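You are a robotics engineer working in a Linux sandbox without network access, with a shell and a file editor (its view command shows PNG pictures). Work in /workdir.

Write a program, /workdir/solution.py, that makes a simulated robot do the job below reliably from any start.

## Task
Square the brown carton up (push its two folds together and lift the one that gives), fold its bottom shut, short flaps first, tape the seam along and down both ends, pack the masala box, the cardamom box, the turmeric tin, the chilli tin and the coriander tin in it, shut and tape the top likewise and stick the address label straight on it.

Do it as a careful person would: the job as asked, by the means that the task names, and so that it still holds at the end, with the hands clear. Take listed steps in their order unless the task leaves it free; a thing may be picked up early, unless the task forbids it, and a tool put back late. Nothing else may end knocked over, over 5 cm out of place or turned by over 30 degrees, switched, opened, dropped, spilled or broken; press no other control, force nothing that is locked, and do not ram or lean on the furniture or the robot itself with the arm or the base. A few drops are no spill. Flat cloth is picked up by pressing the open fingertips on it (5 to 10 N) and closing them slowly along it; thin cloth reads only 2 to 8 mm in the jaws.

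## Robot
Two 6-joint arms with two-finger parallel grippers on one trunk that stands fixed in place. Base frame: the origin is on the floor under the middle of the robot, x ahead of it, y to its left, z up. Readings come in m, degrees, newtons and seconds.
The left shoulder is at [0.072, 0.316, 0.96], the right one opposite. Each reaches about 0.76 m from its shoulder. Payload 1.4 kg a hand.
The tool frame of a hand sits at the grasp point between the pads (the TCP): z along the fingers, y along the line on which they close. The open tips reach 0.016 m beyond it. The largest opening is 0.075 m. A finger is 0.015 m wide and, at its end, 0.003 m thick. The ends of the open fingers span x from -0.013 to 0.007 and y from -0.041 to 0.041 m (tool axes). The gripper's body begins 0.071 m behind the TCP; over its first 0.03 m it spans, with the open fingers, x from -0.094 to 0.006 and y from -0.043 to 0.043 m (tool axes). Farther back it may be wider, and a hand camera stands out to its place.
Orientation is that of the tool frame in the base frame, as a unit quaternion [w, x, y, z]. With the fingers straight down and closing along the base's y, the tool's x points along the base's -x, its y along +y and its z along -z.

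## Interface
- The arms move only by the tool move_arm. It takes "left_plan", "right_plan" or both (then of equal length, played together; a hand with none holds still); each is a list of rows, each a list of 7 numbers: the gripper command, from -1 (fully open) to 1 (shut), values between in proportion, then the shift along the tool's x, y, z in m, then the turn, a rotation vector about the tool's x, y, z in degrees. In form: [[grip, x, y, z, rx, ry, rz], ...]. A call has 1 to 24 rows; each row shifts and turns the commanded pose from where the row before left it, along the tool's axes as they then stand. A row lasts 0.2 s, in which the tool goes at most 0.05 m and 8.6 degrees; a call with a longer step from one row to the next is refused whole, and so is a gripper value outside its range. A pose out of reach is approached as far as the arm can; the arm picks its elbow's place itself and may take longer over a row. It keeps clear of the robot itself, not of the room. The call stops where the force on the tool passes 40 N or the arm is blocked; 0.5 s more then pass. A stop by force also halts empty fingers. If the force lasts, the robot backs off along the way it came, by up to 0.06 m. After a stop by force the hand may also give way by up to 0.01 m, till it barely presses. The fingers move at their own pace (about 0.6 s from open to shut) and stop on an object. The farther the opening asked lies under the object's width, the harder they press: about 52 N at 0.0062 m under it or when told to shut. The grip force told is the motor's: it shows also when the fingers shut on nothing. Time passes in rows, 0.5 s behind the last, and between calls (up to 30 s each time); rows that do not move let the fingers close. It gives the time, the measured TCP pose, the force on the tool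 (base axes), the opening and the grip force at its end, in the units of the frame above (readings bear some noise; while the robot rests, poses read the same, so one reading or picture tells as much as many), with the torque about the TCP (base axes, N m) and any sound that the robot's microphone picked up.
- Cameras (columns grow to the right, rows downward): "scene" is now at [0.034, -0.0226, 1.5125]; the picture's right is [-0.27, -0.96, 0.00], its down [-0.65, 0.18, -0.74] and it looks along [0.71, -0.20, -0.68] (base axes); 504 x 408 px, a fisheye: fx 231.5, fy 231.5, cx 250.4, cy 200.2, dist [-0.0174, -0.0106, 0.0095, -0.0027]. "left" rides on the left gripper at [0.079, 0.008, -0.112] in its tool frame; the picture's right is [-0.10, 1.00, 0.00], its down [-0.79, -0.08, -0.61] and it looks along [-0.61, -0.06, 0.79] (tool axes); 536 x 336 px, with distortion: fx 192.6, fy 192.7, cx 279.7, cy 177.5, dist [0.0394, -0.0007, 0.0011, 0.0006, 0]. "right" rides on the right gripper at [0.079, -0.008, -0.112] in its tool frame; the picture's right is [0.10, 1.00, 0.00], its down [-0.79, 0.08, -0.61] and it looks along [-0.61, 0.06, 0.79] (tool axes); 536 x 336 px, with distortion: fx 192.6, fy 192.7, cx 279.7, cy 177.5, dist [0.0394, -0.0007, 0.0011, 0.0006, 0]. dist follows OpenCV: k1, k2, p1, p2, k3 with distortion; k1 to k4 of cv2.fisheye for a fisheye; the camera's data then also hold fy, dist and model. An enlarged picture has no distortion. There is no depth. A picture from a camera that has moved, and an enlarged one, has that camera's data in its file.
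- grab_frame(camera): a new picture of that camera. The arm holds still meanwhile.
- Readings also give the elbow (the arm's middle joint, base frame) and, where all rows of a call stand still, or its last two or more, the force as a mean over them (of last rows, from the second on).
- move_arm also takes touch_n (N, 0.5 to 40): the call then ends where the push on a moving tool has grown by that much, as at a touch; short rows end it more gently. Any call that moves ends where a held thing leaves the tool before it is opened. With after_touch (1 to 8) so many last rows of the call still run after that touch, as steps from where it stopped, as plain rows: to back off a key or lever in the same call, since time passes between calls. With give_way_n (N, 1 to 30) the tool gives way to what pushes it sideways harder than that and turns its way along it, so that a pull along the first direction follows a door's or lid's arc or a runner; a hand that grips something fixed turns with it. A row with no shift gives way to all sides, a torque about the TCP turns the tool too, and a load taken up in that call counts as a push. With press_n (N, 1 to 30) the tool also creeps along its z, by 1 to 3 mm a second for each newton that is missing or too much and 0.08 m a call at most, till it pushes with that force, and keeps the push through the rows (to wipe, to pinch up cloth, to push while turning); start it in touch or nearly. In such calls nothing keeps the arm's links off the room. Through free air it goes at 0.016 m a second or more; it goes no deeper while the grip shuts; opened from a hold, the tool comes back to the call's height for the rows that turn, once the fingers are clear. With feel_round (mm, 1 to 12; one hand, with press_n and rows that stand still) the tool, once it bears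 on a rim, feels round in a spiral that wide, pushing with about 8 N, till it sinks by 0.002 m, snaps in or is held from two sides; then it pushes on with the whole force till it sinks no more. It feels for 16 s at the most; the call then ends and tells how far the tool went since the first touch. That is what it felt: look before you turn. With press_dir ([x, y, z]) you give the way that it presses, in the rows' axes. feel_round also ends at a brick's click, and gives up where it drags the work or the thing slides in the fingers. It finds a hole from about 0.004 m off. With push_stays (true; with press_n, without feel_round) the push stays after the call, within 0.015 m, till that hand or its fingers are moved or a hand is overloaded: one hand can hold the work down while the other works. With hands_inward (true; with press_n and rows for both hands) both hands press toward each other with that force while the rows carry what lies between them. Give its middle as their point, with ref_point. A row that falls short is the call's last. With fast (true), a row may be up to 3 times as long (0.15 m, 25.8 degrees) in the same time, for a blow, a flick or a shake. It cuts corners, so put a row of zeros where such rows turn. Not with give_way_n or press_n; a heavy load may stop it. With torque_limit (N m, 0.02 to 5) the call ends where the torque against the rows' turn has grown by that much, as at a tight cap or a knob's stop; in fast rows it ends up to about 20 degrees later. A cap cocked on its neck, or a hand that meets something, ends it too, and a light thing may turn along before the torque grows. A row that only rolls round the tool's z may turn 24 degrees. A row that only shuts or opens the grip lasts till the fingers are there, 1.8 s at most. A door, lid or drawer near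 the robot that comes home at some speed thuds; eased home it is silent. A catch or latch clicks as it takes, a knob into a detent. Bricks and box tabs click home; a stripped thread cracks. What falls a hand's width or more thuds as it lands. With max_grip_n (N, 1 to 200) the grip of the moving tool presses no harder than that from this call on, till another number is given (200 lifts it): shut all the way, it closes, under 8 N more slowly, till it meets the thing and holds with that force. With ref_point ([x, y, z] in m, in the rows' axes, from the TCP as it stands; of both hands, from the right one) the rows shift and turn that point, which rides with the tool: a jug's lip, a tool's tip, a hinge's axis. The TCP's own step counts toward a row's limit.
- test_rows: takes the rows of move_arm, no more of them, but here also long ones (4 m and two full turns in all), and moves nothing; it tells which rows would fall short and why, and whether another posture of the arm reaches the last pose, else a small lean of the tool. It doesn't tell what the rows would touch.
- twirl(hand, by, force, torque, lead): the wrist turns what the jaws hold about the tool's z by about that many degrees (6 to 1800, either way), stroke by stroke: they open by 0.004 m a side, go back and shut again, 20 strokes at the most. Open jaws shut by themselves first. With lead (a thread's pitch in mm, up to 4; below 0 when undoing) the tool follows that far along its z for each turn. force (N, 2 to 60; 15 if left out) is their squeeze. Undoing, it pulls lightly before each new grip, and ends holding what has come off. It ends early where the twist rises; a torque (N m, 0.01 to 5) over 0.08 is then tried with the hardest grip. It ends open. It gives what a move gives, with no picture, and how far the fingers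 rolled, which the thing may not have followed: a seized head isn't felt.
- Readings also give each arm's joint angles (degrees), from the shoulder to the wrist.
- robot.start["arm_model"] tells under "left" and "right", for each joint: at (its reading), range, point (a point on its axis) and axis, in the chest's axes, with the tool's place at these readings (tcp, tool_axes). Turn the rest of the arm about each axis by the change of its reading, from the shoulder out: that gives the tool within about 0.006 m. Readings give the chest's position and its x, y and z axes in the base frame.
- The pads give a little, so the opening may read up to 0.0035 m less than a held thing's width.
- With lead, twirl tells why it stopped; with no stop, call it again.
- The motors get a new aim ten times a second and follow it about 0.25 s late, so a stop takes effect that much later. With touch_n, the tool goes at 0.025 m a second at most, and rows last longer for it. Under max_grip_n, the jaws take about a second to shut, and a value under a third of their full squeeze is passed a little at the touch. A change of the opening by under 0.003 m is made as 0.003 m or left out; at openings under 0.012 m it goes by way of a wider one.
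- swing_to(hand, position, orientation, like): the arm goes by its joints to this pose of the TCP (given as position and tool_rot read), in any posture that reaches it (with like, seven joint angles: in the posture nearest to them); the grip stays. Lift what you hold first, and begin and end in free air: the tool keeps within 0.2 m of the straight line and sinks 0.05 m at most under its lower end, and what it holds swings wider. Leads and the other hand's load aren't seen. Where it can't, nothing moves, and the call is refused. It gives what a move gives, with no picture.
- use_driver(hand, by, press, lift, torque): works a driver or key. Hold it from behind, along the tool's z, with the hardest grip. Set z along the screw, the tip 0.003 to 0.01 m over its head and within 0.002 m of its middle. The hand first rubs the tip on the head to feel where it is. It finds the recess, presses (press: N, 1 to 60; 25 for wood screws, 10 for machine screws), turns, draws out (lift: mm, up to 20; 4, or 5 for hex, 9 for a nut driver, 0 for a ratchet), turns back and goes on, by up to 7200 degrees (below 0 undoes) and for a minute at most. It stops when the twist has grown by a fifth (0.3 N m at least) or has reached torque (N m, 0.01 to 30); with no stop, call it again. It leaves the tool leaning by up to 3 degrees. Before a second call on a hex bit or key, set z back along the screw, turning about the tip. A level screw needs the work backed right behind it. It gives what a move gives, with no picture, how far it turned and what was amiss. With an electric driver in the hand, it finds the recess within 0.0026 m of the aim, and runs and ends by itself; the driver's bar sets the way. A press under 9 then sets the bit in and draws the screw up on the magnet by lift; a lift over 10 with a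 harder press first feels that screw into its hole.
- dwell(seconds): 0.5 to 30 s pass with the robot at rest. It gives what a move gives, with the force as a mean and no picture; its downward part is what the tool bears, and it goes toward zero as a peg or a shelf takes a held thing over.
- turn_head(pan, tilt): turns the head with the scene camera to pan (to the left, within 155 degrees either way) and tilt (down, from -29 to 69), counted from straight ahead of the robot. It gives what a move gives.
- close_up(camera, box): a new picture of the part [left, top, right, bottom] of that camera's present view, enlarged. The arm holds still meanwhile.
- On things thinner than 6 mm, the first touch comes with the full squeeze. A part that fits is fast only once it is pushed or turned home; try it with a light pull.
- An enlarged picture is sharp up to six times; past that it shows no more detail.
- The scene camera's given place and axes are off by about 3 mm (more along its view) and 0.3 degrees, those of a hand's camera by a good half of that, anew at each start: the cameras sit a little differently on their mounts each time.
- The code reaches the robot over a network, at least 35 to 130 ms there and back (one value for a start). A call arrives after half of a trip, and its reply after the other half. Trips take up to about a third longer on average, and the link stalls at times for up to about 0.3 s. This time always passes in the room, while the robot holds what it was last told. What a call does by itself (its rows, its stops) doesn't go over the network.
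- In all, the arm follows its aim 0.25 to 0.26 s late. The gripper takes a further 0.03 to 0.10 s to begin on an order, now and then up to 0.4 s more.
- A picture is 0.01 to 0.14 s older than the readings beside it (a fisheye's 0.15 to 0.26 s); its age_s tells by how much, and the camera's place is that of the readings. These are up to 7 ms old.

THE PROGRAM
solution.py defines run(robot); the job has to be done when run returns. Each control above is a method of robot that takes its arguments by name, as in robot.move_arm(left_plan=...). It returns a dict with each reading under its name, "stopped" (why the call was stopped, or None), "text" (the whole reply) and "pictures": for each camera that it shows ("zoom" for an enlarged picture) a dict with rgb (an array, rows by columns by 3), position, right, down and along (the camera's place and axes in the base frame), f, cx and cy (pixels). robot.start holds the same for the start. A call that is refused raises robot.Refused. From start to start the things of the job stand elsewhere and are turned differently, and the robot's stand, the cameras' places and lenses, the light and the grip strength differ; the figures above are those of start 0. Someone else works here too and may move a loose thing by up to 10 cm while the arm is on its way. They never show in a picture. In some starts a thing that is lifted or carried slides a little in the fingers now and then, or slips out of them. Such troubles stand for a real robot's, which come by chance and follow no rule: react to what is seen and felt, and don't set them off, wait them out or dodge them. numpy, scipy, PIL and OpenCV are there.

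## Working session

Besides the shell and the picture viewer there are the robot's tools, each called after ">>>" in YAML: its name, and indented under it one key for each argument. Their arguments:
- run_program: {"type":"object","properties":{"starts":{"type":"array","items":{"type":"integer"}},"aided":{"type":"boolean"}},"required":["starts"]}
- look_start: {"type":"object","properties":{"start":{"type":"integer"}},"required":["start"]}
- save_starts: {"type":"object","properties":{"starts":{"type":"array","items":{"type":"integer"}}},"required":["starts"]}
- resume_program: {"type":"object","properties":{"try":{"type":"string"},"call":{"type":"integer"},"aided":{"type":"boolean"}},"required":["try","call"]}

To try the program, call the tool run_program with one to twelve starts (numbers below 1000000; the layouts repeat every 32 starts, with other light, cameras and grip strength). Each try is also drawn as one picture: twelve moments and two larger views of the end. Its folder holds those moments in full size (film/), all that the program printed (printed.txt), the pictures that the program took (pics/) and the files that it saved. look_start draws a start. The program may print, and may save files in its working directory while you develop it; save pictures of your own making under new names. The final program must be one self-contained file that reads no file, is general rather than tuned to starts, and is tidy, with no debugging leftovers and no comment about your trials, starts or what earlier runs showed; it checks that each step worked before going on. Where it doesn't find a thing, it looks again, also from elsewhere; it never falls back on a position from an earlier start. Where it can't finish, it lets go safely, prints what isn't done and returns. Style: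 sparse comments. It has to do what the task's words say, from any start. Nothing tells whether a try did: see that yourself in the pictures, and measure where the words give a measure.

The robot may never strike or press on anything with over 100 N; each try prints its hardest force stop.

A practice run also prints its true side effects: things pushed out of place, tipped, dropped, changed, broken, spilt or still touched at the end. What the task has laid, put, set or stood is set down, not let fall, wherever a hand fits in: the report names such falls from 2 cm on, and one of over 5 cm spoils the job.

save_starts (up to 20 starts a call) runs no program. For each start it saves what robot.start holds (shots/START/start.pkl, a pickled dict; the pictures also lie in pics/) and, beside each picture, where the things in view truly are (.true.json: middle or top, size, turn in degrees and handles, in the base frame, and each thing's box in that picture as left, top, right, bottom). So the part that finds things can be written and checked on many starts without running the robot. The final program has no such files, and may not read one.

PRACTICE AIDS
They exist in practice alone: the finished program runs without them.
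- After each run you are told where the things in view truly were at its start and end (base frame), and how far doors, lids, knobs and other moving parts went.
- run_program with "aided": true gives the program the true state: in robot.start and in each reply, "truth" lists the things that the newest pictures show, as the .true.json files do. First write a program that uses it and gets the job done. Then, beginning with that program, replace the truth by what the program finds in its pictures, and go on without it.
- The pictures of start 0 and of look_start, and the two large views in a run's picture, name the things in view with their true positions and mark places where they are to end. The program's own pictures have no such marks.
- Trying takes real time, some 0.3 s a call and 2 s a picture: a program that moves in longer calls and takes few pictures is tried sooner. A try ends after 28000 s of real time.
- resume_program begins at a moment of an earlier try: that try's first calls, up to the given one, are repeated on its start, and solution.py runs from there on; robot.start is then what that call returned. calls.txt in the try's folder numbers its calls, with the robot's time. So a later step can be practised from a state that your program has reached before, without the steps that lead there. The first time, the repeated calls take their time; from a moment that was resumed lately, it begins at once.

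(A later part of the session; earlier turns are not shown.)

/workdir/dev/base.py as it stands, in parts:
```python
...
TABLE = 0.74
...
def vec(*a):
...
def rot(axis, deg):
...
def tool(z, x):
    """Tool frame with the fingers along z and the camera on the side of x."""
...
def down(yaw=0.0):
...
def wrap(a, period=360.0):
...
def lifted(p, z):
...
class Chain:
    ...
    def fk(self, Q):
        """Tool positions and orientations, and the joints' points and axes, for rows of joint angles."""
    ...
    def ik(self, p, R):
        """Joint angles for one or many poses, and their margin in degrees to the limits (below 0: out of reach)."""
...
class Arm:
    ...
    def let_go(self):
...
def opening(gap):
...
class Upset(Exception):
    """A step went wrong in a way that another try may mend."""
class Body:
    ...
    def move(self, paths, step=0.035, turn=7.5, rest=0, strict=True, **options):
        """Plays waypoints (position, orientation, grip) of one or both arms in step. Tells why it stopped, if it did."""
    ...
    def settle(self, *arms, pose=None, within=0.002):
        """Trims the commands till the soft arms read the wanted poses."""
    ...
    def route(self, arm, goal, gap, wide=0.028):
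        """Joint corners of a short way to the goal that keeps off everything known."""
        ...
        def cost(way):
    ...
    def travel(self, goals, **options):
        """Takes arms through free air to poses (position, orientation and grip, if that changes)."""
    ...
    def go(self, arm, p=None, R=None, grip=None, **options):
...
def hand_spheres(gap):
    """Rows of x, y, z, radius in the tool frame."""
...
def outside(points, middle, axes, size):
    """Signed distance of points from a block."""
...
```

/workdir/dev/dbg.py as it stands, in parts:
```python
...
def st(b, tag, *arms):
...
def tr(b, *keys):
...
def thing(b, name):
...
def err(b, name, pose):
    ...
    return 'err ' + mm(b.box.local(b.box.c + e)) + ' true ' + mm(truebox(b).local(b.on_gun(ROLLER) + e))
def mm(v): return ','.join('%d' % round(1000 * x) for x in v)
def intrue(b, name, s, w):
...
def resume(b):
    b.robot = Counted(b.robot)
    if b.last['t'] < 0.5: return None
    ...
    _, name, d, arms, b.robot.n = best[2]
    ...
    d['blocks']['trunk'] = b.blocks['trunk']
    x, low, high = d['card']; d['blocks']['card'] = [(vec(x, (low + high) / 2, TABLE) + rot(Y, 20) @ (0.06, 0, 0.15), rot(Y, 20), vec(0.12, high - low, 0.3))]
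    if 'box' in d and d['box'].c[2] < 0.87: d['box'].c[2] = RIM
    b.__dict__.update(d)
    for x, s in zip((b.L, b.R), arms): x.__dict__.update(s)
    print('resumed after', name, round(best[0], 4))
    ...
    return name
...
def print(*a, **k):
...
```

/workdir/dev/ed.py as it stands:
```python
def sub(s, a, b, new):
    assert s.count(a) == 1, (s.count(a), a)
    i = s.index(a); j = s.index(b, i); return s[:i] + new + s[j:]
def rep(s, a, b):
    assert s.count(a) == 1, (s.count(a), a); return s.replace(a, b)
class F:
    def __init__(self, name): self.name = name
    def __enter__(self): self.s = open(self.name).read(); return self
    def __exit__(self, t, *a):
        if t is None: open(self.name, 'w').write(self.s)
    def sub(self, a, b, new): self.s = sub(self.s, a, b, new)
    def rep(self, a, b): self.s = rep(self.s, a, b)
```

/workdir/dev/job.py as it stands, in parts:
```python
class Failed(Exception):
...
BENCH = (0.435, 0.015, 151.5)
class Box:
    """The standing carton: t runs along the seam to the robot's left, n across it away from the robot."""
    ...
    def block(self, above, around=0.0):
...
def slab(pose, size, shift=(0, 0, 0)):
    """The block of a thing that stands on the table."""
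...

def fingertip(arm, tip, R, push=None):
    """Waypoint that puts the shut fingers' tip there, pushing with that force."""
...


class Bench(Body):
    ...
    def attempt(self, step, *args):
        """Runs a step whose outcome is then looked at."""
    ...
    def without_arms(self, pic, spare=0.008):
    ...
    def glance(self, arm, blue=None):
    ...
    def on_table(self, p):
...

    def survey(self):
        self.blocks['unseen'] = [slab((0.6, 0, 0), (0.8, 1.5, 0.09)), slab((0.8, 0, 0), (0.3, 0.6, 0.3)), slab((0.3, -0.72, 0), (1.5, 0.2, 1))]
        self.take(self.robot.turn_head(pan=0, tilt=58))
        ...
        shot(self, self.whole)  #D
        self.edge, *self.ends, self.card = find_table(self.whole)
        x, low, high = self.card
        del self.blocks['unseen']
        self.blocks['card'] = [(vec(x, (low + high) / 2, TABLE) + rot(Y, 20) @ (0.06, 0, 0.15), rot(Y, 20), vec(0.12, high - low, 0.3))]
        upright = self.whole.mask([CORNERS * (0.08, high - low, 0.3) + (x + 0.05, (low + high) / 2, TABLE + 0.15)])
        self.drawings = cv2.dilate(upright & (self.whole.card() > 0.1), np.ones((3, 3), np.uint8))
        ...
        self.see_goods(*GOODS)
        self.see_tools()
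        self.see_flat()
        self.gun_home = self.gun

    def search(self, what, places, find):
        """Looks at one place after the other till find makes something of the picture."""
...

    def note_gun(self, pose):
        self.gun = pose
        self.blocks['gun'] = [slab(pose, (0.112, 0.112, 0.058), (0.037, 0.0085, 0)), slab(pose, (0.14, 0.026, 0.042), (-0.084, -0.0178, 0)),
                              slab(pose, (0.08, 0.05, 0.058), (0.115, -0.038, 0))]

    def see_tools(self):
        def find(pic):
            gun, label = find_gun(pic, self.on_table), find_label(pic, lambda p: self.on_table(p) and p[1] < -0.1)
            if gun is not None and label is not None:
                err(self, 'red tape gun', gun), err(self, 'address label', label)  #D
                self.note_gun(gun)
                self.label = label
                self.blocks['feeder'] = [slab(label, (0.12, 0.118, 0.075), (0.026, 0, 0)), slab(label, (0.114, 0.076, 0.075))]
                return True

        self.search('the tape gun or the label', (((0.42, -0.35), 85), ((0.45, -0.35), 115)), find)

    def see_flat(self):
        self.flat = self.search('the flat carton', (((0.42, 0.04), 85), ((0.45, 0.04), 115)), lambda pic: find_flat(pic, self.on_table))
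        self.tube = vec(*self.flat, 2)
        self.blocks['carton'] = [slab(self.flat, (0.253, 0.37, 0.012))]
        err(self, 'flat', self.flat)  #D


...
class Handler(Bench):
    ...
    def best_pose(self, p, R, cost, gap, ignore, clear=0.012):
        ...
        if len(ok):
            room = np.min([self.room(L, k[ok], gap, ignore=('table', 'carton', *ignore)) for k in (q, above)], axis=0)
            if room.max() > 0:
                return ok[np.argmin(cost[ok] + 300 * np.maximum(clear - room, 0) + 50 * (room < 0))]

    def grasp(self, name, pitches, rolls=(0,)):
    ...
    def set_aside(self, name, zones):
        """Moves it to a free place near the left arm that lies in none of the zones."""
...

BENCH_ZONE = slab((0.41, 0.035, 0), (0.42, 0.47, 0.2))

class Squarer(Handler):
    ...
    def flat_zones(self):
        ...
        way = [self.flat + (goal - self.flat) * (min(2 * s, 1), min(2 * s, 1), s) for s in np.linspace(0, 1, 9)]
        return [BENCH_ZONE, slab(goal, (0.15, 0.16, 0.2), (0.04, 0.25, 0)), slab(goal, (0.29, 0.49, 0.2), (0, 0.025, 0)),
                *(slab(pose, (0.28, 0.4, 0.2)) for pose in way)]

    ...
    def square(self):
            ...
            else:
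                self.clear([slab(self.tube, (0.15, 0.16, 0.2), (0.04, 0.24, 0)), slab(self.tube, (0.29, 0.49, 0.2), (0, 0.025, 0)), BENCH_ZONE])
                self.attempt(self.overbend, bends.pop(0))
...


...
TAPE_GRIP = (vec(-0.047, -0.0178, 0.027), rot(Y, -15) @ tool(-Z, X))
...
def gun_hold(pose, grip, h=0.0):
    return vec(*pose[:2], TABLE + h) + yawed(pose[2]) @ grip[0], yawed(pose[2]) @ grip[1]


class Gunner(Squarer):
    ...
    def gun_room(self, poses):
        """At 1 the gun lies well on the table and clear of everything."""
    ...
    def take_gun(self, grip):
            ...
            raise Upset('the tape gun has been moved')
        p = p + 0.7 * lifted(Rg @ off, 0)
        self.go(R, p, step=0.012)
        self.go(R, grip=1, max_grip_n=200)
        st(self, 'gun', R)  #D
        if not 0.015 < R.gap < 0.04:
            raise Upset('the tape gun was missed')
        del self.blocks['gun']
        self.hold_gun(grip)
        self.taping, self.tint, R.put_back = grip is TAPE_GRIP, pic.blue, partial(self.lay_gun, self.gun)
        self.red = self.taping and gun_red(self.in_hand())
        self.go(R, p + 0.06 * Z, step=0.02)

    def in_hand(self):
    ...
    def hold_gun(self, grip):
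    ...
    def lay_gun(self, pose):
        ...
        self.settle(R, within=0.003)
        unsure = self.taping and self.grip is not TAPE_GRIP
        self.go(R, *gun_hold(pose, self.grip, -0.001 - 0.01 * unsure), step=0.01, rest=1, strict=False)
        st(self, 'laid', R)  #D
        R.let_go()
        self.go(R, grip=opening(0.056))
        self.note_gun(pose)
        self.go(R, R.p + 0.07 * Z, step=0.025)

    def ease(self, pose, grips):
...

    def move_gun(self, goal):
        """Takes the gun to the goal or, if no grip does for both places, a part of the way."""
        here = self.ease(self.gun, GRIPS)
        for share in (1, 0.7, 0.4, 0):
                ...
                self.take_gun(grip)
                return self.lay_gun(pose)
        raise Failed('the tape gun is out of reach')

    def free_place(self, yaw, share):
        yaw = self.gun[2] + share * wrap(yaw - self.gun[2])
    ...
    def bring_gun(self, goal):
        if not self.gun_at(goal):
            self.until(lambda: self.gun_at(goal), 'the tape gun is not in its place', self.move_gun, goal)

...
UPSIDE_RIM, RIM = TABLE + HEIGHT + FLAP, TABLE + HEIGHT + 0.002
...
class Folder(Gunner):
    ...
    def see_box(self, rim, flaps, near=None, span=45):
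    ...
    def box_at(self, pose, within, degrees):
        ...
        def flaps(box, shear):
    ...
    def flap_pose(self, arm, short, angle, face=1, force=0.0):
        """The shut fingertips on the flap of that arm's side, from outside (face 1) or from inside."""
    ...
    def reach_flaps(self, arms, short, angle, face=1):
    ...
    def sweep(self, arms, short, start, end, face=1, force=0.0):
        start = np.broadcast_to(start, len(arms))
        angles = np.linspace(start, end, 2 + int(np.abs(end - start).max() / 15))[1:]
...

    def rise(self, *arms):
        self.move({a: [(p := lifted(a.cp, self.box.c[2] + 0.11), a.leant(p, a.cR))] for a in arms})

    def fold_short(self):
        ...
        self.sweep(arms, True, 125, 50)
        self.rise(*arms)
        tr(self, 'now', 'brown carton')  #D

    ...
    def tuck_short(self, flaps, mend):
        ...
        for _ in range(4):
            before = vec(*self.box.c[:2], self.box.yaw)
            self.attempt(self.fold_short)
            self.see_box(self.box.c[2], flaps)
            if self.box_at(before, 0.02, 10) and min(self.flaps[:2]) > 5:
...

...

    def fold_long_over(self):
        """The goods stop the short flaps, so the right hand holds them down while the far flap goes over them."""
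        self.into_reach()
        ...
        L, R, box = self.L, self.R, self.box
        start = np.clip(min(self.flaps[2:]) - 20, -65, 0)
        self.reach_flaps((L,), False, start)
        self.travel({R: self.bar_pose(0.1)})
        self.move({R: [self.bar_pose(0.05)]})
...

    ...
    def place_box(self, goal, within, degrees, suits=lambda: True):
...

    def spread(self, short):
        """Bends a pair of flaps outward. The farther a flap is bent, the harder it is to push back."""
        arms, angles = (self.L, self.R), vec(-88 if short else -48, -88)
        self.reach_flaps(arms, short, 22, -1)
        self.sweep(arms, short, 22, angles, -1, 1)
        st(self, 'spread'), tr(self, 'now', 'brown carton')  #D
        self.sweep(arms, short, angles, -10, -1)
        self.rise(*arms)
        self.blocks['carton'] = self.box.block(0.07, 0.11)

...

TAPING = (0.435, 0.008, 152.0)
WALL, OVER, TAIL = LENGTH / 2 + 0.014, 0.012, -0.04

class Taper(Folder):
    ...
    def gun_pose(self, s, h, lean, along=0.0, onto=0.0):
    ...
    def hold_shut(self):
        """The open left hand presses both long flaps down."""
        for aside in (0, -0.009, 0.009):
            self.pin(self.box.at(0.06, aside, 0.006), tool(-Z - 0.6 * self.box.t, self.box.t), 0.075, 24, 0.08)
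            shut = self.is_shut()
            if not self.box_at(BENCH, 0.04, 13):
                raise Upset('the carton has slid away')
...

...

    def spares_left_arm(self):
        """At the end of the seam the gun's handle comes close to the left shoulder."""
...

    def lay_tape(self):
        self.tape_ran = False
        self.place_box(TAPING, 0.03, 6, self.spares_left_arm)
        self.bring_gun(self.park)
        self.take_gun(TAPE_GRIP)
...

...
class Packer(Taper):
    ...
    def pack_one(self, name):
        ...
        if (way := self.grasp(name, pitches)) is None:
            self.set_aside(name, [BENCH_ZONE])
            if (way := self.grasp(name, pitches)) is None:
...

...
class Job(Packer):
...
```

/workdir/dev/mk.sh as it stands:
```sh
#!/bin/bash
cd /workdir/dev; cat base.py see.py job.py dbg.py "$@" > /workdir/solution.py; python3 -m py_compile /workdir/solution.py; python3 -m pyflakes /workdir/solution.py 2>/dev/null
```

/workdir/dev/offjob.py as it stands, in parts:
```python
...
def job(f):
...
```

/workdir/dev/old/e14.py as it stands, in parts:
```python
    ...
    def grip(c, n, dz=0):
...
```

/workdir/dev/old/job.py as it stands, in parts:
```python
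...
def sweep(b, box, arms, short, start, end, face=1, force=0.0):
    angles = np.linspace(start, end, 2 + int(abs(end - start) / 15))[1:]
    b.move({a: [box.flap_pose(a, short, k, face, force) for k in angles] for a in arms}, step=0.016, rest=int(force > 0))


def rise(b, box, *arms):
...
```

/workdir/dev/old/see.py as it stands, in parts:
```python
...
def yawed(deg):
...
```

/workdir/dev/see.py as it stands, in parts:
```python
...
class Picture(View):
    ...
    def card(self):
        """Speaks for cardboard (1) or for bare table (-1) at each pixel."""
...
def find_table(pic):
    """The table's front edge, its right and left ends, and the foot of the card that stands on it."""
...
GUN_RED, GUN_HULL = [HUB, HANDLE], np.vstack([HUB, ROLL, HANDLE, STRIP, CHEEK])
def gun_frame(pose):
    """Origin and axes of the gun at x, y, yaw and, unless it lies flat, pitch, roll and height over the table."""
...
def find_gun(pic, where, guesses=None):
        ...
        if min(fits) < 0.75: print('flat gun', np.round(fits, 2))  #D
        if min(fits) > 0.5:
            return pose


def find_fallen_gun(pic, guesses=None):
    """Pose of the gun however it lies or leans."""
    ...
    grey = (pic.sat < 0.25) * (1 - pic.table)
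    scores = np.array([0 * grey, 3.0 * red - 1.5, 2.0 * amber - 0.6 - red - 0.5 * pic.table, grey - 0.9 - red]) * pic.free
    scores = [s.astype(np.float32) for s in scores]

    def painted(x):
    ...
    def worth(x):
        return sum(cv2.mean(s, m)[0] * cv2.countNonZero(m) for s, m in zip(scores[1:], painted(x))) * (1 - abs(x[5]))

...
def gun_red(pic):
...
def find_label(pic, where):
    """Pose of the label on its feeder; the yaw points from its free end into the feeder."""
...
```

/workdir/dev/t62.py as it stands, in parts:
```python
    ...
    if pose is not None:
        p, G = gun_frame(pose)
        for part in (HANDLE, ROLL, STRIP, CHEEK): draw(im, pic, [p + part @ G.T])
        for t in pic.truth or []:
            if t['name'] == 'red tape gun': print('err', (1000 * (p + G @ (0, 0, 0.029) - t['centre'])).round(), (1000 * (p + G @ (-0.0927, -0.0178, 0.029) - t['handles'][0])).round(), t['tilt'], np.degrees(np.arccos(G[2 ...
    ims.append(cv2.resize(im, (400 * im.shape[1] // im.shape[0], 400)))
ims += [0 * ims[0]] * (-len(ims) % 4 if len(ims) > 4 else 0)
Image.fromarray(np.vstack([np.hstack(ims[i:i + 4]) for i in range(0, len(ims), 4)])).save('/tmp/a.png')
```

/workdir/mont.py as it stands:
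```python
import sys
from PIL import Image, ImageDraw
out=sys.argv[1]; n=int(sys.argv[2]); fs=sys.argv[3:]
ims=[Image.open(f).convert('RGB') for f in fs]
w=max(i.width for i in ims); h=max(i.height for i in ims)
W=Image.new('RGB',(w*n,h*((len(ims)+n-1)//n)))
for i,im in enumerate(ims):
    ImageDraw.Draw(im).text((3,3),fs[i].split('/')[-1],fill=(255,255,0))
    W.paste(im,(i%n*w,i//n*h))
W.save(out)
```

View /tmp/a.png

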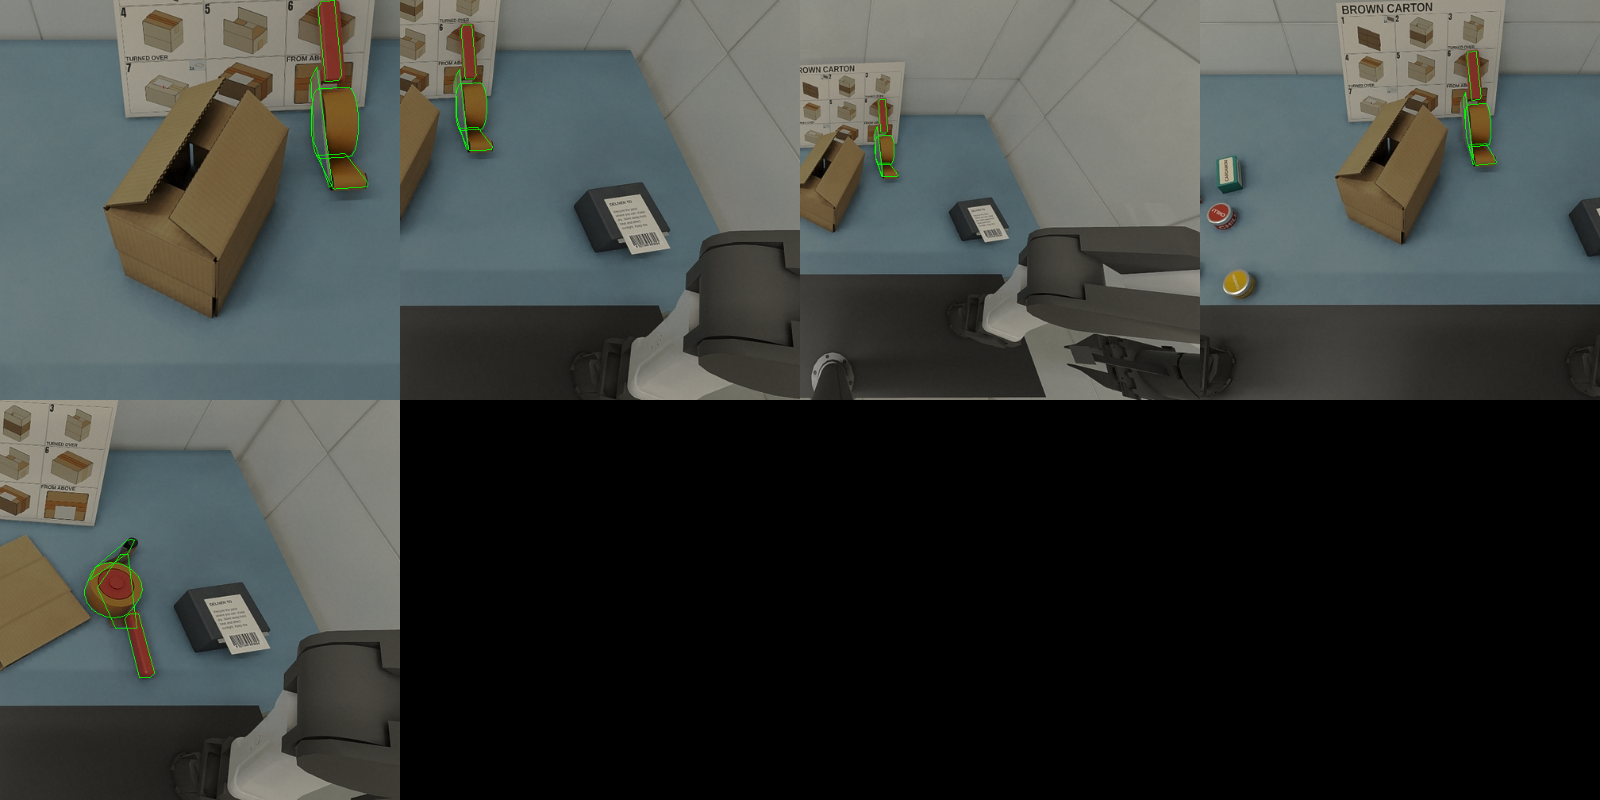

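```bash
cd /workdir/dev; python3 - <<'EOF'
from ed import *
with F('see.py') as f:
    f.rep("if min(fits) > 0.5:", "if min(fits) > 0.7:")
    f.rep('''    scores = np.array([0 * grey, 3.0 * red - 1.5, 2.0 * amber - 0.6 - red - 0.5 * pic.table, grey - 0.9 - red]) * pic.free
    scores = [s.astype(np.float32) for s in scores]
''', '''    scores = np.array([3.0 * red - 1.5, 2.0 * amber - 0.6 - red - 0.5 * pic.table, grey - 0.9 - red], np.float32) * pic.free
''')
    f.s = f.s.replace("zip(scores[1:], painted", "zip(scores, painted")
with F('job.py') as f:
    f.rep('''        self.edge, *self.ends, self.card = find_table(self.whole)
        x, low, high = self.card
        del self.blocks['unseen']
        self.blocks['card'] = [(vec(x, (low + high) / 2, TABLE) + rot(Y, 20) @ (0.06, 0, 0.15), rot(Y, 20), vec(0.12, high - low, 0.3))]
''', '''        self.edge, *self.ends, (x, low, high) = find_table(self.whole)
        del self.blocks['unseen']
        self.note_card(x, low, high)
''')
    f.rep('''    def survey(self):
''', '''    def note_card(self, x, low, high):
        self.card = x, low, high
        self.blocks['card'] = [(vec(x - 0.006, (low + high) / 2, TABLE) + rot(Y, 26) @ (0.06, 0, 0.15), rot(Y, 26), vec(0.12, high - low, 0.3))]

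    def survey(self):
''')
    f.rep('''        self.see_tools()
        self.see_flat()
''', '''        self.see_gun()
        self.see_feeder()
        self.see_flat()
''')
    f.sub('    def note_gun(self, pose):', '    def see_flat(', '''    def note_gun(self, pose):
        p, G = gun_frame(pose)
        self.gun, self.blocks['gun'] = pose, [(p + G @ middle, G, size) for middle, size in GUN_BLOCKS]

    def see_gun(self):
        def find(pic):
            pose = find_gun(pic, self.on_table)
            if pose is None and (pose := find_fallen_gun(pic)) is not None:
                return pose[:3] if gun_frame(pose)[1][2, 2] > 0.99 and pose[5] < 0.02 else pose
            return pose

        self.note_gun(self.search('the tape gun', (((0.45, -0.27), 85), ((0.45, -0.1), 125)), find))
        p, G = gun_frame(self.gun)
        self.note_card(self.card[0] - 1.1 * min(outside(p + GUN_HULL @ G.T, *self.blocks['card'][0]).min(), 0), *self.card[1:])
        gunseen(self)  #D

    def see_feeder(self):
        self.label = self.search('the label', (((0.42, -0.42), 80), ((0.45, -0.35), 115)),
                                 lambda pic: find_label(pic, lambda p: self.on_table(p) and p[1] < -0.1))
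        self.blocks['feeder'] = [slab(self.label, (0.12, 0.118, 0.075), (0.026, 0, 0)), slab(self.label, (0.114, 0.076, 0.075))]
        err(self, 'address label', self.label)  #D

''')
    f.rep('''def fingertip(arm''', '''GUN_BLOCKS = np.array([[(0.037, 0.0085, 0.029), (0.112, 0.112, 0.058)], [(0.115, -0.038, 0.029), (0.08, 0.05, 0.058)],
                       [(-0.084, -0.0178, 0.029), (0.14, 0.026, 0.026)]])


def fingertip(arm''')
    f.rep('''    return vec(*pose[:2], TABLE + h) + yawed(pose[2]) @ grip[0], yawed(pose[2]) @ grip[1]
''', '''    p, G = gun_frame(pose)
    return p + h * Z + G @ grip[0], G @ grip[1]


def odd_grips():
    """All grips on the handle, and then on the roll, that keep the hand off the rest of the gun."""
    handle = [(vec(x, -0.0178, 0.029), rot(X, c) @ yawed(a) @ rot(Y, b) @ down())
              for b in (0, -20, 20, -40, 40, -55, 55) for x in (-0.085, -0.055, -0.12) for c in (0, 90, 180, 270) for a in (0, 180)]
    roll = [(vec(0.037, 0.0085, 0.028) + 0.035 * (d := yawed(a) @ X), tool(-d, k * np.cross(d, Z))) for a in range(0, 360, 20) for k in (1, -1)]
    hand = hand_spheres(0.075)
    return [(at, Q) for at, Q in handle + roll
            if min((outside(at + hand[:, :3] @ Q.T, middle, np.eye(3), size) - hand[:, 3]).min() for middle, size in GUN_BLOCKS) > 0.004]
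''')
    f.rep('''        if not 0.015 < R.gap < 0.04:
            raise Upset('the tape gun was missed')
        del self.blocks['gun']
        self.hold_gun(grip)
        self.taping, self.tint, R.put_back = grip is TAPE_GRIP, pic.blue, partial(self.lay_gun, self.gun)
        self.red = self.taping and gun_red(self.in_hand())
        self.go(R, p + 0.06 * Z, step=0.02)
''', '''        if not 0.015 < R.gap < widest:
            raise Upset('the tape gun was missed')
        del self.blocks['gun']
        self.hold_gun(grip)
        self.taping, R.put_back = grip is TAPE_GRIP, partial(self.lay_gun, self.gun)
        self.red = self.taping and gun_red(self.in_hand())
        self.go(R, p + 0.06 * Z, step=0.02)
''')
    f.rep('''        p = p + 0.7 * lifted(Rg @ off, 0)
        self.go(R, p, step=0.012)
''', '''        self.tint = pic.blue
        self.lift_gun(p + 0.7 * lifted(Rg @ off, 0), grip, 0.04)

    def take_fallen_gun(self, grip):
        R = self.R
        p, Rg = gun_hold(self.gun, grip)
        self.travel({R: (p - 0.07 * Rg[:, 2], Rg, -1)})
        self.settle(R, within=0.003)
        seen = find_fallen_gun(self.without_arms(self.glance(R), 0.002), [self.gun])
        off = np.zeros(3) if seen is None else Rg.T @ (gun_hold(seen, grip)[0] - p)
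        print('fallen hover', mm(off))  #D
        self.lift_gun(p + Rg @ (np.clip(off, -0.025, 0.025) * (0.6, 0.8, 0.3)), grip, 0.064)

    def lift_gun(self, p, grip, widest):
        R = self.R
        self.go(R, p, step=0.012)
''')
    f.rep('''        unsure = self.taping and self.grip is not TAPE_GRIP
        self.go(R, *gun_hold(pose, self.grip, -0.001 - 0.01 * unsure), step=0.01, rest=1, strict=False)
        st(self, 'laid', R)  #D
        R.let_go()
        self.go(R, grip=opening(0.056))
        self.note_gun(pose)
        self.go(R, R.p + 0.07 * Z, step=0.025)
''', '''        unsure = len(pose) > 3 or self.taping and self.grip is not TAPE_GRIP
        self.go(R, *gun_hold(pose, self.grip, -0.001 - 0.01 * unsure), step=0.01, rest=1, strict=False)
        st(self, 'laid', R)  #D
        R.let_go()
        self.go(R, grip=opening(R.gap + 0.034))
        self.note_gun(pose)
        self.go(R, R.p + 0.07 * (0.3 * Z - R.R[:, 2] if len(pose) > 3 else Z), step=0.025)
''')
    f.rep('''    def move_gun(self, goal):
        """Takes the gun to the goal or, if no grip does for both places, a part of the way."""
''', '''    def can_hold(self, p, Q):
        """Which of these poses the open hand can enter and rise from."""
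        able = np.ones(len(p), bool)
        for at in (p, p - 0.07 * Q[:, :, 2], p + 0.05 * Z):
            q, margin = self.R.chain.ik(at, Q)
            able &= margin > 2
            if able.any():
                able[able] = self.room(self.R, q[able], 0.075, ignore=('gun',)) > 0.003
        return able

    def right_gun(self):
        """Sets the fallen gun down as nearly flat as the arm can; it tips the rest of the way."""
        grips = odd_grips()
        grips = [grips[k] for k in np.flatnonzero(self.can_hold(*map(np.array, zip(*(gun_hold(self.gun, g) for g in grips)))))]
        places = [self.free_place(yaw, 1) for yaw in range(-180, 180, 20)]
        ways = [(gun_frame(pose := (*place, pitch, roll, 0))[0][2] - 0.02 * min(room, 1) + abs(wrap(place[2] - self.park[2])) / 9000, pose)
                for place, room in zip(places, self.gun_room(places)) for pitch in (0, 12, 25) for roll in (0, -15, 15, -30, 30, -45, 45, -60, 60, -90, 90)]
        for _, pose in sorted(ways, key=lambda w: w[0] + abs(w[1][4]) / 2000) * bool(grips):
            if (able := self.can_hold(*map(np.array, zip(*(gun_hold(pose, g) for g in grips))))).any():
                print('right gun', len(grips), np.round(pose, 3), mm(grips[able.argmax()][0]), grips[able.argmax()][1][:, 2].round(2))  #D
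                self.take_fallen_gun(grips[able.argmax()])
                return self.lay_gun(np.array(pose))
        raise Failed('the tape gun has fallen out of reach')

    def move_gun(self, goal):
        """Takes the gun to the goal or, if no grip does for both places, a part of the way."""
        if len(self.gun) > 3:
            return self.right_gun()
''')
    f.rep('''                return self.lay_gun(pose)
        raise Failed('the tape gun is out of reach')
''', '''                return self.lay_gun(pose)
        self.gun = vec(*self.gun, 0, 0, 0)
        self.right_gun()
''')
    f.rep('''        self.see_tools()
        return np.linalg.norm(self.gun[:2] - goal[:2]) < 0.015 and''', '''        self.see_gun()
        return len(self.gun) == 3 and np.linalg.norm(self.gun[:2] - goal[:2]) < 0.018 and''')
    f.rep("'the tape gun is not in its place', self.move_gun, goal)", "'the tape gun is not in its place', self.move_gun, goal, tries=8)")
    f.rep('''        self.see_tools()
        middle''', '''        self.see_feeder()
        middle''')
    # top flaps
    f.sub("    def spread(self, short):", "        self.rise(*arms)\n        self.blocks['carton'] = self.box.block(0.07, 0.11)", '''    def spread(self, short):
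        """Bends a pair of flaps far outward, which also softens their creases."""
        arms = (self.L, self.R)
        self.reach_flaps(arms, short, 22, -1)
        self.sweep(arms, short, 22, -88, -1, 1)
        st(self, 'spread'), tr(self, 'now', 'brown carton')  #D
        self.sweep(arms, short, -88, -10, -1)
''')
    f.sub("        start = np.broadcast_to(start", "    def rise(", '''        angles = np.linspace(start, end, 2 + int(abs(end - start) / 15))[1:]
        self.move({a: [self.flap_pose(a, short, k, face, force) for k in angles] for a in arms}, step=0.016, rest=int(force > 0))

''')
    f.rep('''        start = np.clip(min(self.flaps[2:]) - 20, -65, 0)
        self.reach_flaps((L,), False, start)
''', '''        start = -18
        self.raise_long(start)
''')
    f.rep('''    def fold_long_over(self):
''', '''    def raise_long(self, end):
        """Pushes the spread long flaps upright, both at once: one alone would slide the carton away."""
        arms, start = (self.L, self.R), np.clip(min(self.flaps[2:]) - 20, -65, end)
        self.reach_flaps(arms, False, start)
        self.sweep(arms, False, start, 10, force=3)
        st(self, 'raised'), tr(self, 'now', 'brown carton')  #D
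        self.sweep(arms, False, 10, end)
        self.rise(self.R)

    def fold_long_over(self):
''')
    # goods behind the carton
    f.rep("BENCH_ZONE = slab((0.41, 0.035, 0), (0.42, 0.47, 0.2))", "BENCH_ZONES = [slab((0.41, 0.035, 0), (0.42, 0.47, 0.2)), slab((0.7, 0, 0), (0.3, 0.38, 0.2))]")
    f.rep("return [BENCH_ZONE, slab(goal", "return [*BENCH_ZONES, slab(goal")
    f.rep("(0, 0.025, 0)), BENCH_ZONE])", "(0, 0.025, 0)), *BENCH_ZONES])")
    f.rep("self.set_aside(name, [BENCH_ZONE])", "self.set_aside(name, BENCH_ZONES)")
    f.rep('''            room = np.min([self.room(L, k[ok], gap, ignore=('table', 'carton', *ignore)) for k in (q, above)], axis=0)
            if room.max() > 0:
                return ok[np.argmin(cost[ok] + 300 * np.maximum(clear - room, 0) + 50 * (room < 0))]
''', '''            room, by_carton = (np.min([self.room(L, k[ok], gap, ignore=('table', soft, *ignore)) for k in (q, above)], axis=0) for soft in ('carton', ''))
            if room.max() > 0:
                return ok[np.argmin(cost[ok] + 300 * (np.maximum(clear - room, 0) - np.minimum(by_carton, 0)) + 50 * (room < 0))]
''')
    # taping place
    f.rep("TAPING = (0.435, 0.008, 152.0)\n", "TAPING = ((0.435, 0.008, 152.0), (0.43, 0.0, 147.0), (0.423, -0.008, 142.0))\n")
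    f.rep("        self.place_box(TAPING, 0.03, 6, self.spares_left_arm)\n", '''        goal = next((k for k in TAPING if self.card_room(Box(*k, self.box.c[2])) > 0.015), TAPING[-1])
        self.place_box(goal, 0.03, 6, self.has_room_to_tape)
''')
    f.sub("    def spares_left_arm(self):", "    def lay_tape(", '''    def card_room(self, box):
        return outside(box.at(-0.209, 0, 0.065), *self.blocks['card'][0]) - 0.06

    def has_room_to_tape(self):
        """The gun's roll starts close to the card, and its handle ends close to the left shoulder."""
        return self.card_room(self.box) > -0.015 and self.box.at(0.36)[1] < 0.205

''')
    f.rep('''        for aside in (0, -0.009, 0.009):
''', '''        before = vec(*self.box.c[:2], self.box.yaw)
        for aside in (0, -0.009, 0.009):
''')
    f.rep("if not self.box_at(BENCH, 0.04, 13):", "if not self.box_at(before, 0.025, 8):")
with F('dbg.py') as f:
    f.rep("def mm(v):", '''def gunseen(b):
    t = thing(b, 'red tape gun'); p, G = gun_frame(b.gun)
    if t:
        e = (p + G @ (0, 0, 0.029) - t['centre'], p + G @ (-0.0927, -0.0178, 0.029) - t['handles'][0])
        if np.abs(e).max() > 0.006 or len(b.gun) > 3: print('seen gun', b.gun.round(3), 'err', mm(e[0]), mm(e[1]), 'tilt', t.get('tilt'), round(np.degrees(np.arccos(G[2, 2]))))
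def mm(v):''')
    f.sub("    x, low, high = d['card']; d['blocks']", "    if 'box' in d and d['box'].c[2] < 0.87", "")
    f.rep("    b.__dict__.update(d)\n", "    b.__dict__.update(d); b.note_card(*b.card)\n")
EOF
grep -n "BENCH_ZONE\b\|see_tools\|GUN_ROLL" *.py | grep -v "^t[0-9]"; ./upto tape_seam2; cat > t63.py <<'EOF'
from offjob import *
def mm(v): return ','.join('%d' % round(1000 * x) for x in v)
import offjob; offjob.mm = mm
b = job('/workdir/runs/108_start105/mark_266_shut_bottom.pkl'); b.note_card(0.72, *b.card[1:])
b.take_fallen_gun = lambda g: None; b.lay_gun = lambda p: None
print(len(odd_grips()), [b.card_room(Box(*k, RIM)) for k in TAPING])
for pose in [(0.666, -0.2, 184, 24, -90, 0), (0.35, -0.2, -40, 0, 180, 0), (0.35, -0.2, 150, -20, -90, 0), (0.35, -0.2, 150, 5, 90, 0), (0.6, -0.2, 150, 0, 180, 0), (0.55, -0.25, 60, 0, 180, 0), (0.3, 0.2, -30, 0, 180, 0), (0.3, 0.2, -30, 0, 90, 0), (0.66, 0.0, 150, 0, 0, 0)]:
    b.note_gun(np.array(pose)); t0 = time.time()
    try: b.right_gun()
    except Failed as e: print(e)
    print('   ', pose, round(time.time() - t0, 1))
EOF
python3 t63.py
```

```text
114 [np.float64(0.09854999128997363), np.float64(0.1113613101349096), np.float64(0.12716921101748135)]
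right gun 2 [  0.38  -0.22 280.     0.   -45.     0.  ] 43,-26,28 [-0.17  0.98 -0.  ]
    (0.666, -0.2, 184, 24, -90, 0) 0.2
right gun 8 [  0.38  -0.24   0.    25.   -90.     0.  ] -55,-18,29 [0.82 0.   0.57]
    (0.35, -0.2, -40, 0, 180, 0) 0.3
right gun 8 [  0.38  -0.26 220.    12.   -15.     0.  ] -85,-18,29 [-0.34  0.94 -0.  ]
    (0.35, -0.2, 150, -20, -90, 0) 0.1
right gun 9 [ 0.34 -0.24 60.    0.   30.    0.  ] 43,43,28 [-0.17 -0.98 -0.  ]
    (0.35, -0.2, 150, 5, 90, 0) 0.2
the tape gun has fallen out of reach
    (0.6, -0.2, 150, 0, 180, 0) 0.1
right gun 8 [  0.38  -0.24   0.    25.   -90.     0.  ] -55,-18,29 [0.64 0.   0.77]
    (0.55, -0.25, 60, 0, 180, 0) 0.3
the tape gun has fallen out of reach
    (0.3, 0.2, -30, 0, 180, 0) 0.1
the tape gun has fallen out of reach
    (0.3, 0.2, -30, 0, 90, 0) 0.1
the tape gun has fallen out of reach
    (0.66, 0.0, 150, 0, 0, 0) 0.1
```

```bash
cd /workdir/dev; cat > e4.py <<'EOF'
def partway(b, pose, share):
    R = b.R
    way = b.route(R, R.chain.ik(*pose)[0], R.gap)
    Q = np.vstack([np.linspace(u, v, 2 + int(np.abs(v - u).max() / 0.1))[1:] for u, v in zip(way, way[1:])])
    Q = Q[:max(1, int(share * len(Q)))]
    b.move({R: list(zip(*R.chain.fk(Q)[:2]))}, step=0.045, turn=8.4)
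def drop(b, k):
    R = b.R
    b.take_gun(TAPE_GRIP); b.shift = np.zeros(3)
    side = b.gun_pose(-0.06, 0.04, 0); side = (side[0] - 0.16 * b.box.n + (TABLE + OVER - b.box.c[2]) * Z, side[1])
    far, near = b.gun_pose(-0.15, 0.02, 0), b.gun_pose(0.145, 0.05, 10)
    if k == 0: partway(b, side, 0.8)
    if k == 1: b.travel({R: side}); partway(b, far, 0.45)
    if k == 2: b.travel({R: far})
    if k == 3: b.travel({R: near})
    if k == 4: b.travel({R: near}); partway(b, gun_hold(b.park, TAPE_GRIP, 0.055), 0.35)
    R.let_go(); b.go(R, grip=opening(0.03), strict=False, rest=6)
    raise Upset('dropped')
def run(robot):
    b = Job(robot); resume(b)
    for k in ((0, 4, 1, 3, 2) if b.edge > 0.3 else (4, 3, 1, 2, 0) if b.edge > 0.2 else (1, 2, 3, 4, 0)):
        print('== drop', k)
        try:
            b.place_box(TAPING[0], 0.03, 6); b.bring_gun(b.park)
            b.attempt(drop, b, k)
            b.see_box(b.box.c[2], (90, 90, 50, 50))
            b.bring_gun(b.park)
        except Failed as e:
            print('FAILED', e); return
EOF
./mk.sh e4.py
```

```text
(no output)
```

>>> resume_program:
  try: "108_start109"
  call: 234
  aided: true

```text
start 109: the program ran to its end; ended at 836 s after 28 calls; force stops 0; side effects: none; picture: runs/109_start109/film.png
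truly, at the start (base frame, m): brown carton middle [0.515, 0.125, 0.742], turned -90.0 degrees; masala box middle [0.437, 0.509, 0.758], turned 112.0 degrees; brown carton inside top [0.47, 0.125, 0.818], turned -90.0 degrees; cardamom box middle [0.701, 0.23, 0.758], turned 124.0 degrees; turmeric tin middle [0.415, 0.367, 0.76], turned -147.0 degrees; chilli tin middle [0.555, 0.395, 0.76], turned -81.0 degrees; coriander tin middle [0.689, 0.036, 0.76], turned -8.0 degrees; address label middle [0.505, -0.38, 0.815], turned -90.0 degrees; label feeder middle [0.531, -0.38, 0.777], turned -90.0 degrees; red tape gun middle [0.538, -0.231, 0.769], turned 2.0 degrees; brown carton right bottom flap middle [0.43, -0.06, 0.744], turned to -0.0 degrees (shut 90.0, open 0.0); brown carton back bottom flap middle [0.426, -0.025, 0.751], turned to 0.0 degrees (shut 90.0, open 0.0)
truly, at the end (base frame, m): brown carton middle [0.477, 0.075, 0.866], turned 152.0 degrees; masala box middle [0.437, 0.509, 0.758], turned 112.0 degrees; brown carton inside top [0.441, 0.007, 0.911], turned 152.0 degrees; cardamom box middle [0.701, 0.23, 0.758], turned 124.0 degrees; turmeric tin middle [0.373, 0.618, 0.76], turned -113.0 degrees; chilli tin middle [0.555, 0.395, 0.76], turned -81.0 degrees; coriander tin middle [0.689, 0.036, 0.76], turned -8.0 degrees; address label middle [0.505, -0.38, 0.815], turned -90.0 degrees
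truly, parts that move: brown carton right bottom flap turns from 90 (shut) to 0 (open) degrees: -0 at the start, -2 to 172 on the way, 97.3 at the end; brown carton back bottom flap turns from 90 (shut) to 0 (open) degrees: 0 at the start, -24 to 90.5 on the way, 46.3 at the end; brown carton left bottom flap turns from 90 (shut) to 0 (open) degrees: 0 at the start, 0 to 172 on the way, 96.3 at the end; brown carton left wall turns from 90 (shut) to 0 (open) degrees: 2 at the start, 2 to 135 on the way, 87.4 at the end; brown carton front bottom flap turns from 90 (shut) to 0 (open) degrees: 0 at the start, -6.8 to 90.5 on the way, 45.7 at the end; brown carton left top flap turns from 90 (shut) to 0 (open) degrees: 0 at the start, -1.2 to 0 on the way, -1.1 at the end; brown carton front top flap turns from 90 (shut) to 0 (open) degrees: 0 at the start, 0 to 7.5 on the way, 1.4 at the end; brown carton back wall turns from 90 (shut) to 0 (open) degrees: 178 at the start, 45 to 178 on the way, 92.6 at the end
```

>>> resume_program:
  try: "108_start104"
  call: 269
  aided: true

```text
start 104: the program ran to its end; ended at 851 s after 101 calls; force stops 0; side effects: none; picture: runs/110_start104/film.png
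truly, at the start (base frame, m): brown carton middle [0.387, 0.043, 0.742], turned -80.0 degrees; masala box middle [0.401, 0.398, 0.758], turned -156.0 degrees; brown carton inside top [0.343, 0.035, 0.818], turned -80.0 degrees; cardamom box middle [0.584, 0.302, 0.758], turned 114.0 degrees; turmeric tin middle [0.489, 0.234, 0.76], turned -144.0 degrees; chilli tin middle [0.385, 0.303, 0.76], turned -52.0 degrees; coriander tin middle [0.598, 0.011, 0.76], turned -5.0 degrees; address label middle [0.361, -0.486, 0.815], turned -98.0 degrees; brown carton back bottom flap middle [0.325, -0.12, 0.751], turned to 0.0 degrees (shut 90.0, open 0.0); brown carton back wall middle [0.413, -0.105, 0.751], turned to 178.0 degrees (shut 90.0, open 0.0); brown carton front bottom flap middle [0.299, 0.027, 0.742], turned to 0.0 degrees (shut 90.0, open 0.0); brown carton left bottom flap middle [0.297, 0.063, 0.748], turned to 0.0 degrees (shut 90.0, open 0.0); brown carton left wall middle [0.381, 0.077, 0.748], turned to 2.0 degrees (shut 90.0, open 0.0); brown carton back top flap middle [0.5, -0.089, 0.751], turned to 0.0 degrees (shut 90.0, open 0.0); brown carton front top flap middle [0.474, 0.058, 0.742], turned to 0.0 degrees (shut 90.0, open 0.0); brown carton left top flap middle [0.464, 0.092, 0.748], turned to 0.0 degrees (shut 90.0, open 0.0)
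truly, at the end (base frame, m): brown carton middle [0.477, 0.078, 0.866], turned 152.0 degrees; masala box middle [0.401, 0.398, 0.758], turned -156.0 degrees; brown carton inside top [0.441, 0.011, 0.911], turned 152.0 degrees; cardamom box middle [0.471, 0.529, 0.758], turned 32.0 degrees; turmeric tin middle [0.353, 0.544, 0.76], turned -96.0 degrees; chilli tin middle [0.293, 0.451, 0.76], turned -19.0 degrees; coriander tin middle [0.527, 0.379, 0.76], turned 33.0 degrees; address label middle [0.361, -0.486, 0.815], turned -98.0 degrees; label feeder middle [0.386, -0.49, 0.777], turned -98.0 degrees
truly, parts that move: brown carton back bottom flap turns from 90 (shut) to 0 (open) degrees: 0 at the start, -16.9 to 90.4 on the way, 45.1 at the end; brown carton back wall turns from 90 (shut) to 0 (open) degrees: 178 at the start, 45 to 178 on the way, 92.6 at the end; brown carton front bottom flap turns from 90 (shut) to 0 (open) degrees: 0 at the start, -6.8 to 90.4 on the way, 45.9 at the end; brown carton left bottom flap turns from 90 (shut) to 0 (open) degrees: 0 at the start, 0 to 172 on the way, 95.1 at the end; brown carton left wall turns from 90 (shut) to 0 (open) degrees: 2 at the start, 2 to 135 on the way, 87.4 at the end; brown carton back top flap turns from 90 (shut) to 0 (open) degrees: 0 at the start, -0.8 to 3.3 on the way, 0.7 at the end; brown carton front top flap turns from 90 (shut) to 0 (open) degrees: 0 at the start, -2.5 to 10.6 on the way, 0 at the end; brown carton left top flap turns from 90 (shut) to 0 (open) degrees: 0 at the start, -0.3 to 0 on the way, -0.3 at the end
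```

```bash
cd /workdir; ./lg1 109 109 . 70 | grep -v "^same\|gun hover\| gun r\|laid r\|pinch\|steered"; ./lg1 110 104 . 70 | grep -v "^same\|gun hover\| gun r\|laid r\|pinch\|steered"
```

```text
resumed after shut_bottom 0.0008
== drop 0
 T: bc 464,39,866/158/90
 T: bc 480,70,866/149/90
seen box 435,8 152,0,90,90,46,52 err -5,3 -1.0 90
seen box 436,5 154,0,90,90,46,55 err -5,0 0.6 90
flat gun [1. 0.72]
UPSET drop dropped
seen box 436,8 153,0,90,90,45,52 err -5,1 1.0 90
flat gun [0.44 0.09]
fallen [ 0.659 -0.223 209. -23.6 -72. 0. ] [ 1. -0.06 -0.3 ]
flat gun [0.41 0.07]
fallen [ 0.663 -0.229 209.2 -22.4 -52.5 -0.002] [ 0.89 -0.25 -0.39]
FAILED the tape gun is not to be seen
resumed after shut_bottom 0.0008
== drop 4
flat gun [0.95 0.73]
flat gun [0.98 0.72]
UPSET drop dropped
 [t=655.2] heard: thud
seen box 436,11 152,0,90,90,47,54 err -5,0 0.1 90
flat gun [0.14 0.59]
fallen [ 0.494 -0.27 118.6 -24.65 -91.5 -0.004] [ 1.48 0.22 -0.82]
right gun 5 [ 0.4 -0.28 220. 12. -15. 0. ] -85,-18,29 [-0.34 0.94 -0. ]
fallen [ 0.499 -0.263 112.8 -18.15 -81.75 -0.014] [ 1.33 1.14 -0.78]
fallen hover 2,2,4
flat gun [-0.07 0.81]
fallen [ 0.4 -0.393 70.25 7.05 -147. 0.008] [1.49 0.75 0.06]
AGAIN the tape gun is not in its place
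right gun 1 [ 0.38 -0.24 -20. 0. -30. 0. ] 43,-26,28 [-0.17 0.98 -0. ]
fallen [ 0.399 -0.388 57.85 22.35 -156. -0.006] [ 1.48 0.33 -0.64]
fallen hover -13,14,13
AGAIN the tape gun is not in its place
gun move [ 0.353 -0.249 24.25 ] [ 0.375 -0.24 -55. ] 0 1.0 1.0
flat gun [0.64 0.64]
UPSET move_gun the tape gun has been moved
AGAIN the tape gun is not in its place
gun move [ 0.353 -0.249 24.5 ] [ 0.375 -0.24 -55. ] 0 1.0 1.0
flat gun [0.63 0.64]
UPSET move_gun the tape gun has been moved
AGAIN the tape gun is not in its place
gun move [ 0.353 -0.249 24.95 ] [ 0.375 -0.24 -55. ] 0 1.0 1.0
flat gun [0.72 0.6 ]
UPSET move_gun the tape gun has been moved
AGAIN the tape gun is not in its place
gun move [ 0.353 -0.249 24.775] [ 0.375 -0.24 -55. ] 0 1.0 1.0
flat gun [0.64 0.61]
UPSET move_gun the tape gun has been moved
AGAIN the tape gun is not in its place
gun move [ 0.353 -0.249 24.5 ] [ 0.375 -0.24 -55. ] 0 1.0 1.0
flat gun [0.67 0.63]
UPSET move_gun the tape gun has been moved
AGAIN the tape gun is not in its place
gun move [ 0.353 -0.249 24.25 ] [ 0.375 -0.24 -55. ] 0 1.0 1.0
flat gun [0.74 0.63]
UPSET move_gun the tape gun has been moved
AGAIN the tape gun is not in its place
FAILED the tape gun is not in its place
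```

```bash
cd /workdir; ls runs/109_start109/p*.png runs/110_start104/p*.png | sed 's/.*\///' | tr '\n' ' '; a=runs/110_start104; python3 mont.py /tmp/a.png 3 $(ls runs/109_start109/p*_see_gun.png | tail -2 | head -1) $(ls $a/p*take_fallen*.png) $(ls $a/p*_see_gun.png | sed -n 2,4p)
```

```text
p001_see_box.png p002_see_gun.png p003_take_gun.png p004_in_hand.png p005_see_box.png p006_see_gun.png p007_see_gun.png p001_see_gun.png p002_take_gun.png p003_in_hand.png p004_see_box.png p005_see_gun.png p006_take_fallen_gun.png p007_see_gun.png p008_take_fallen_gun.png p009_see_gun.png p010_take_gun.png p011_see_gun.png p012_take_gun.png p013_see_gun.png p014_take_gun.png p015_see_gun.png p016_take_gun.png p017_see_gun.png p018_take_gun.png p019_see_gun.png p020_take_gun.png p021_see_gun.png 
```

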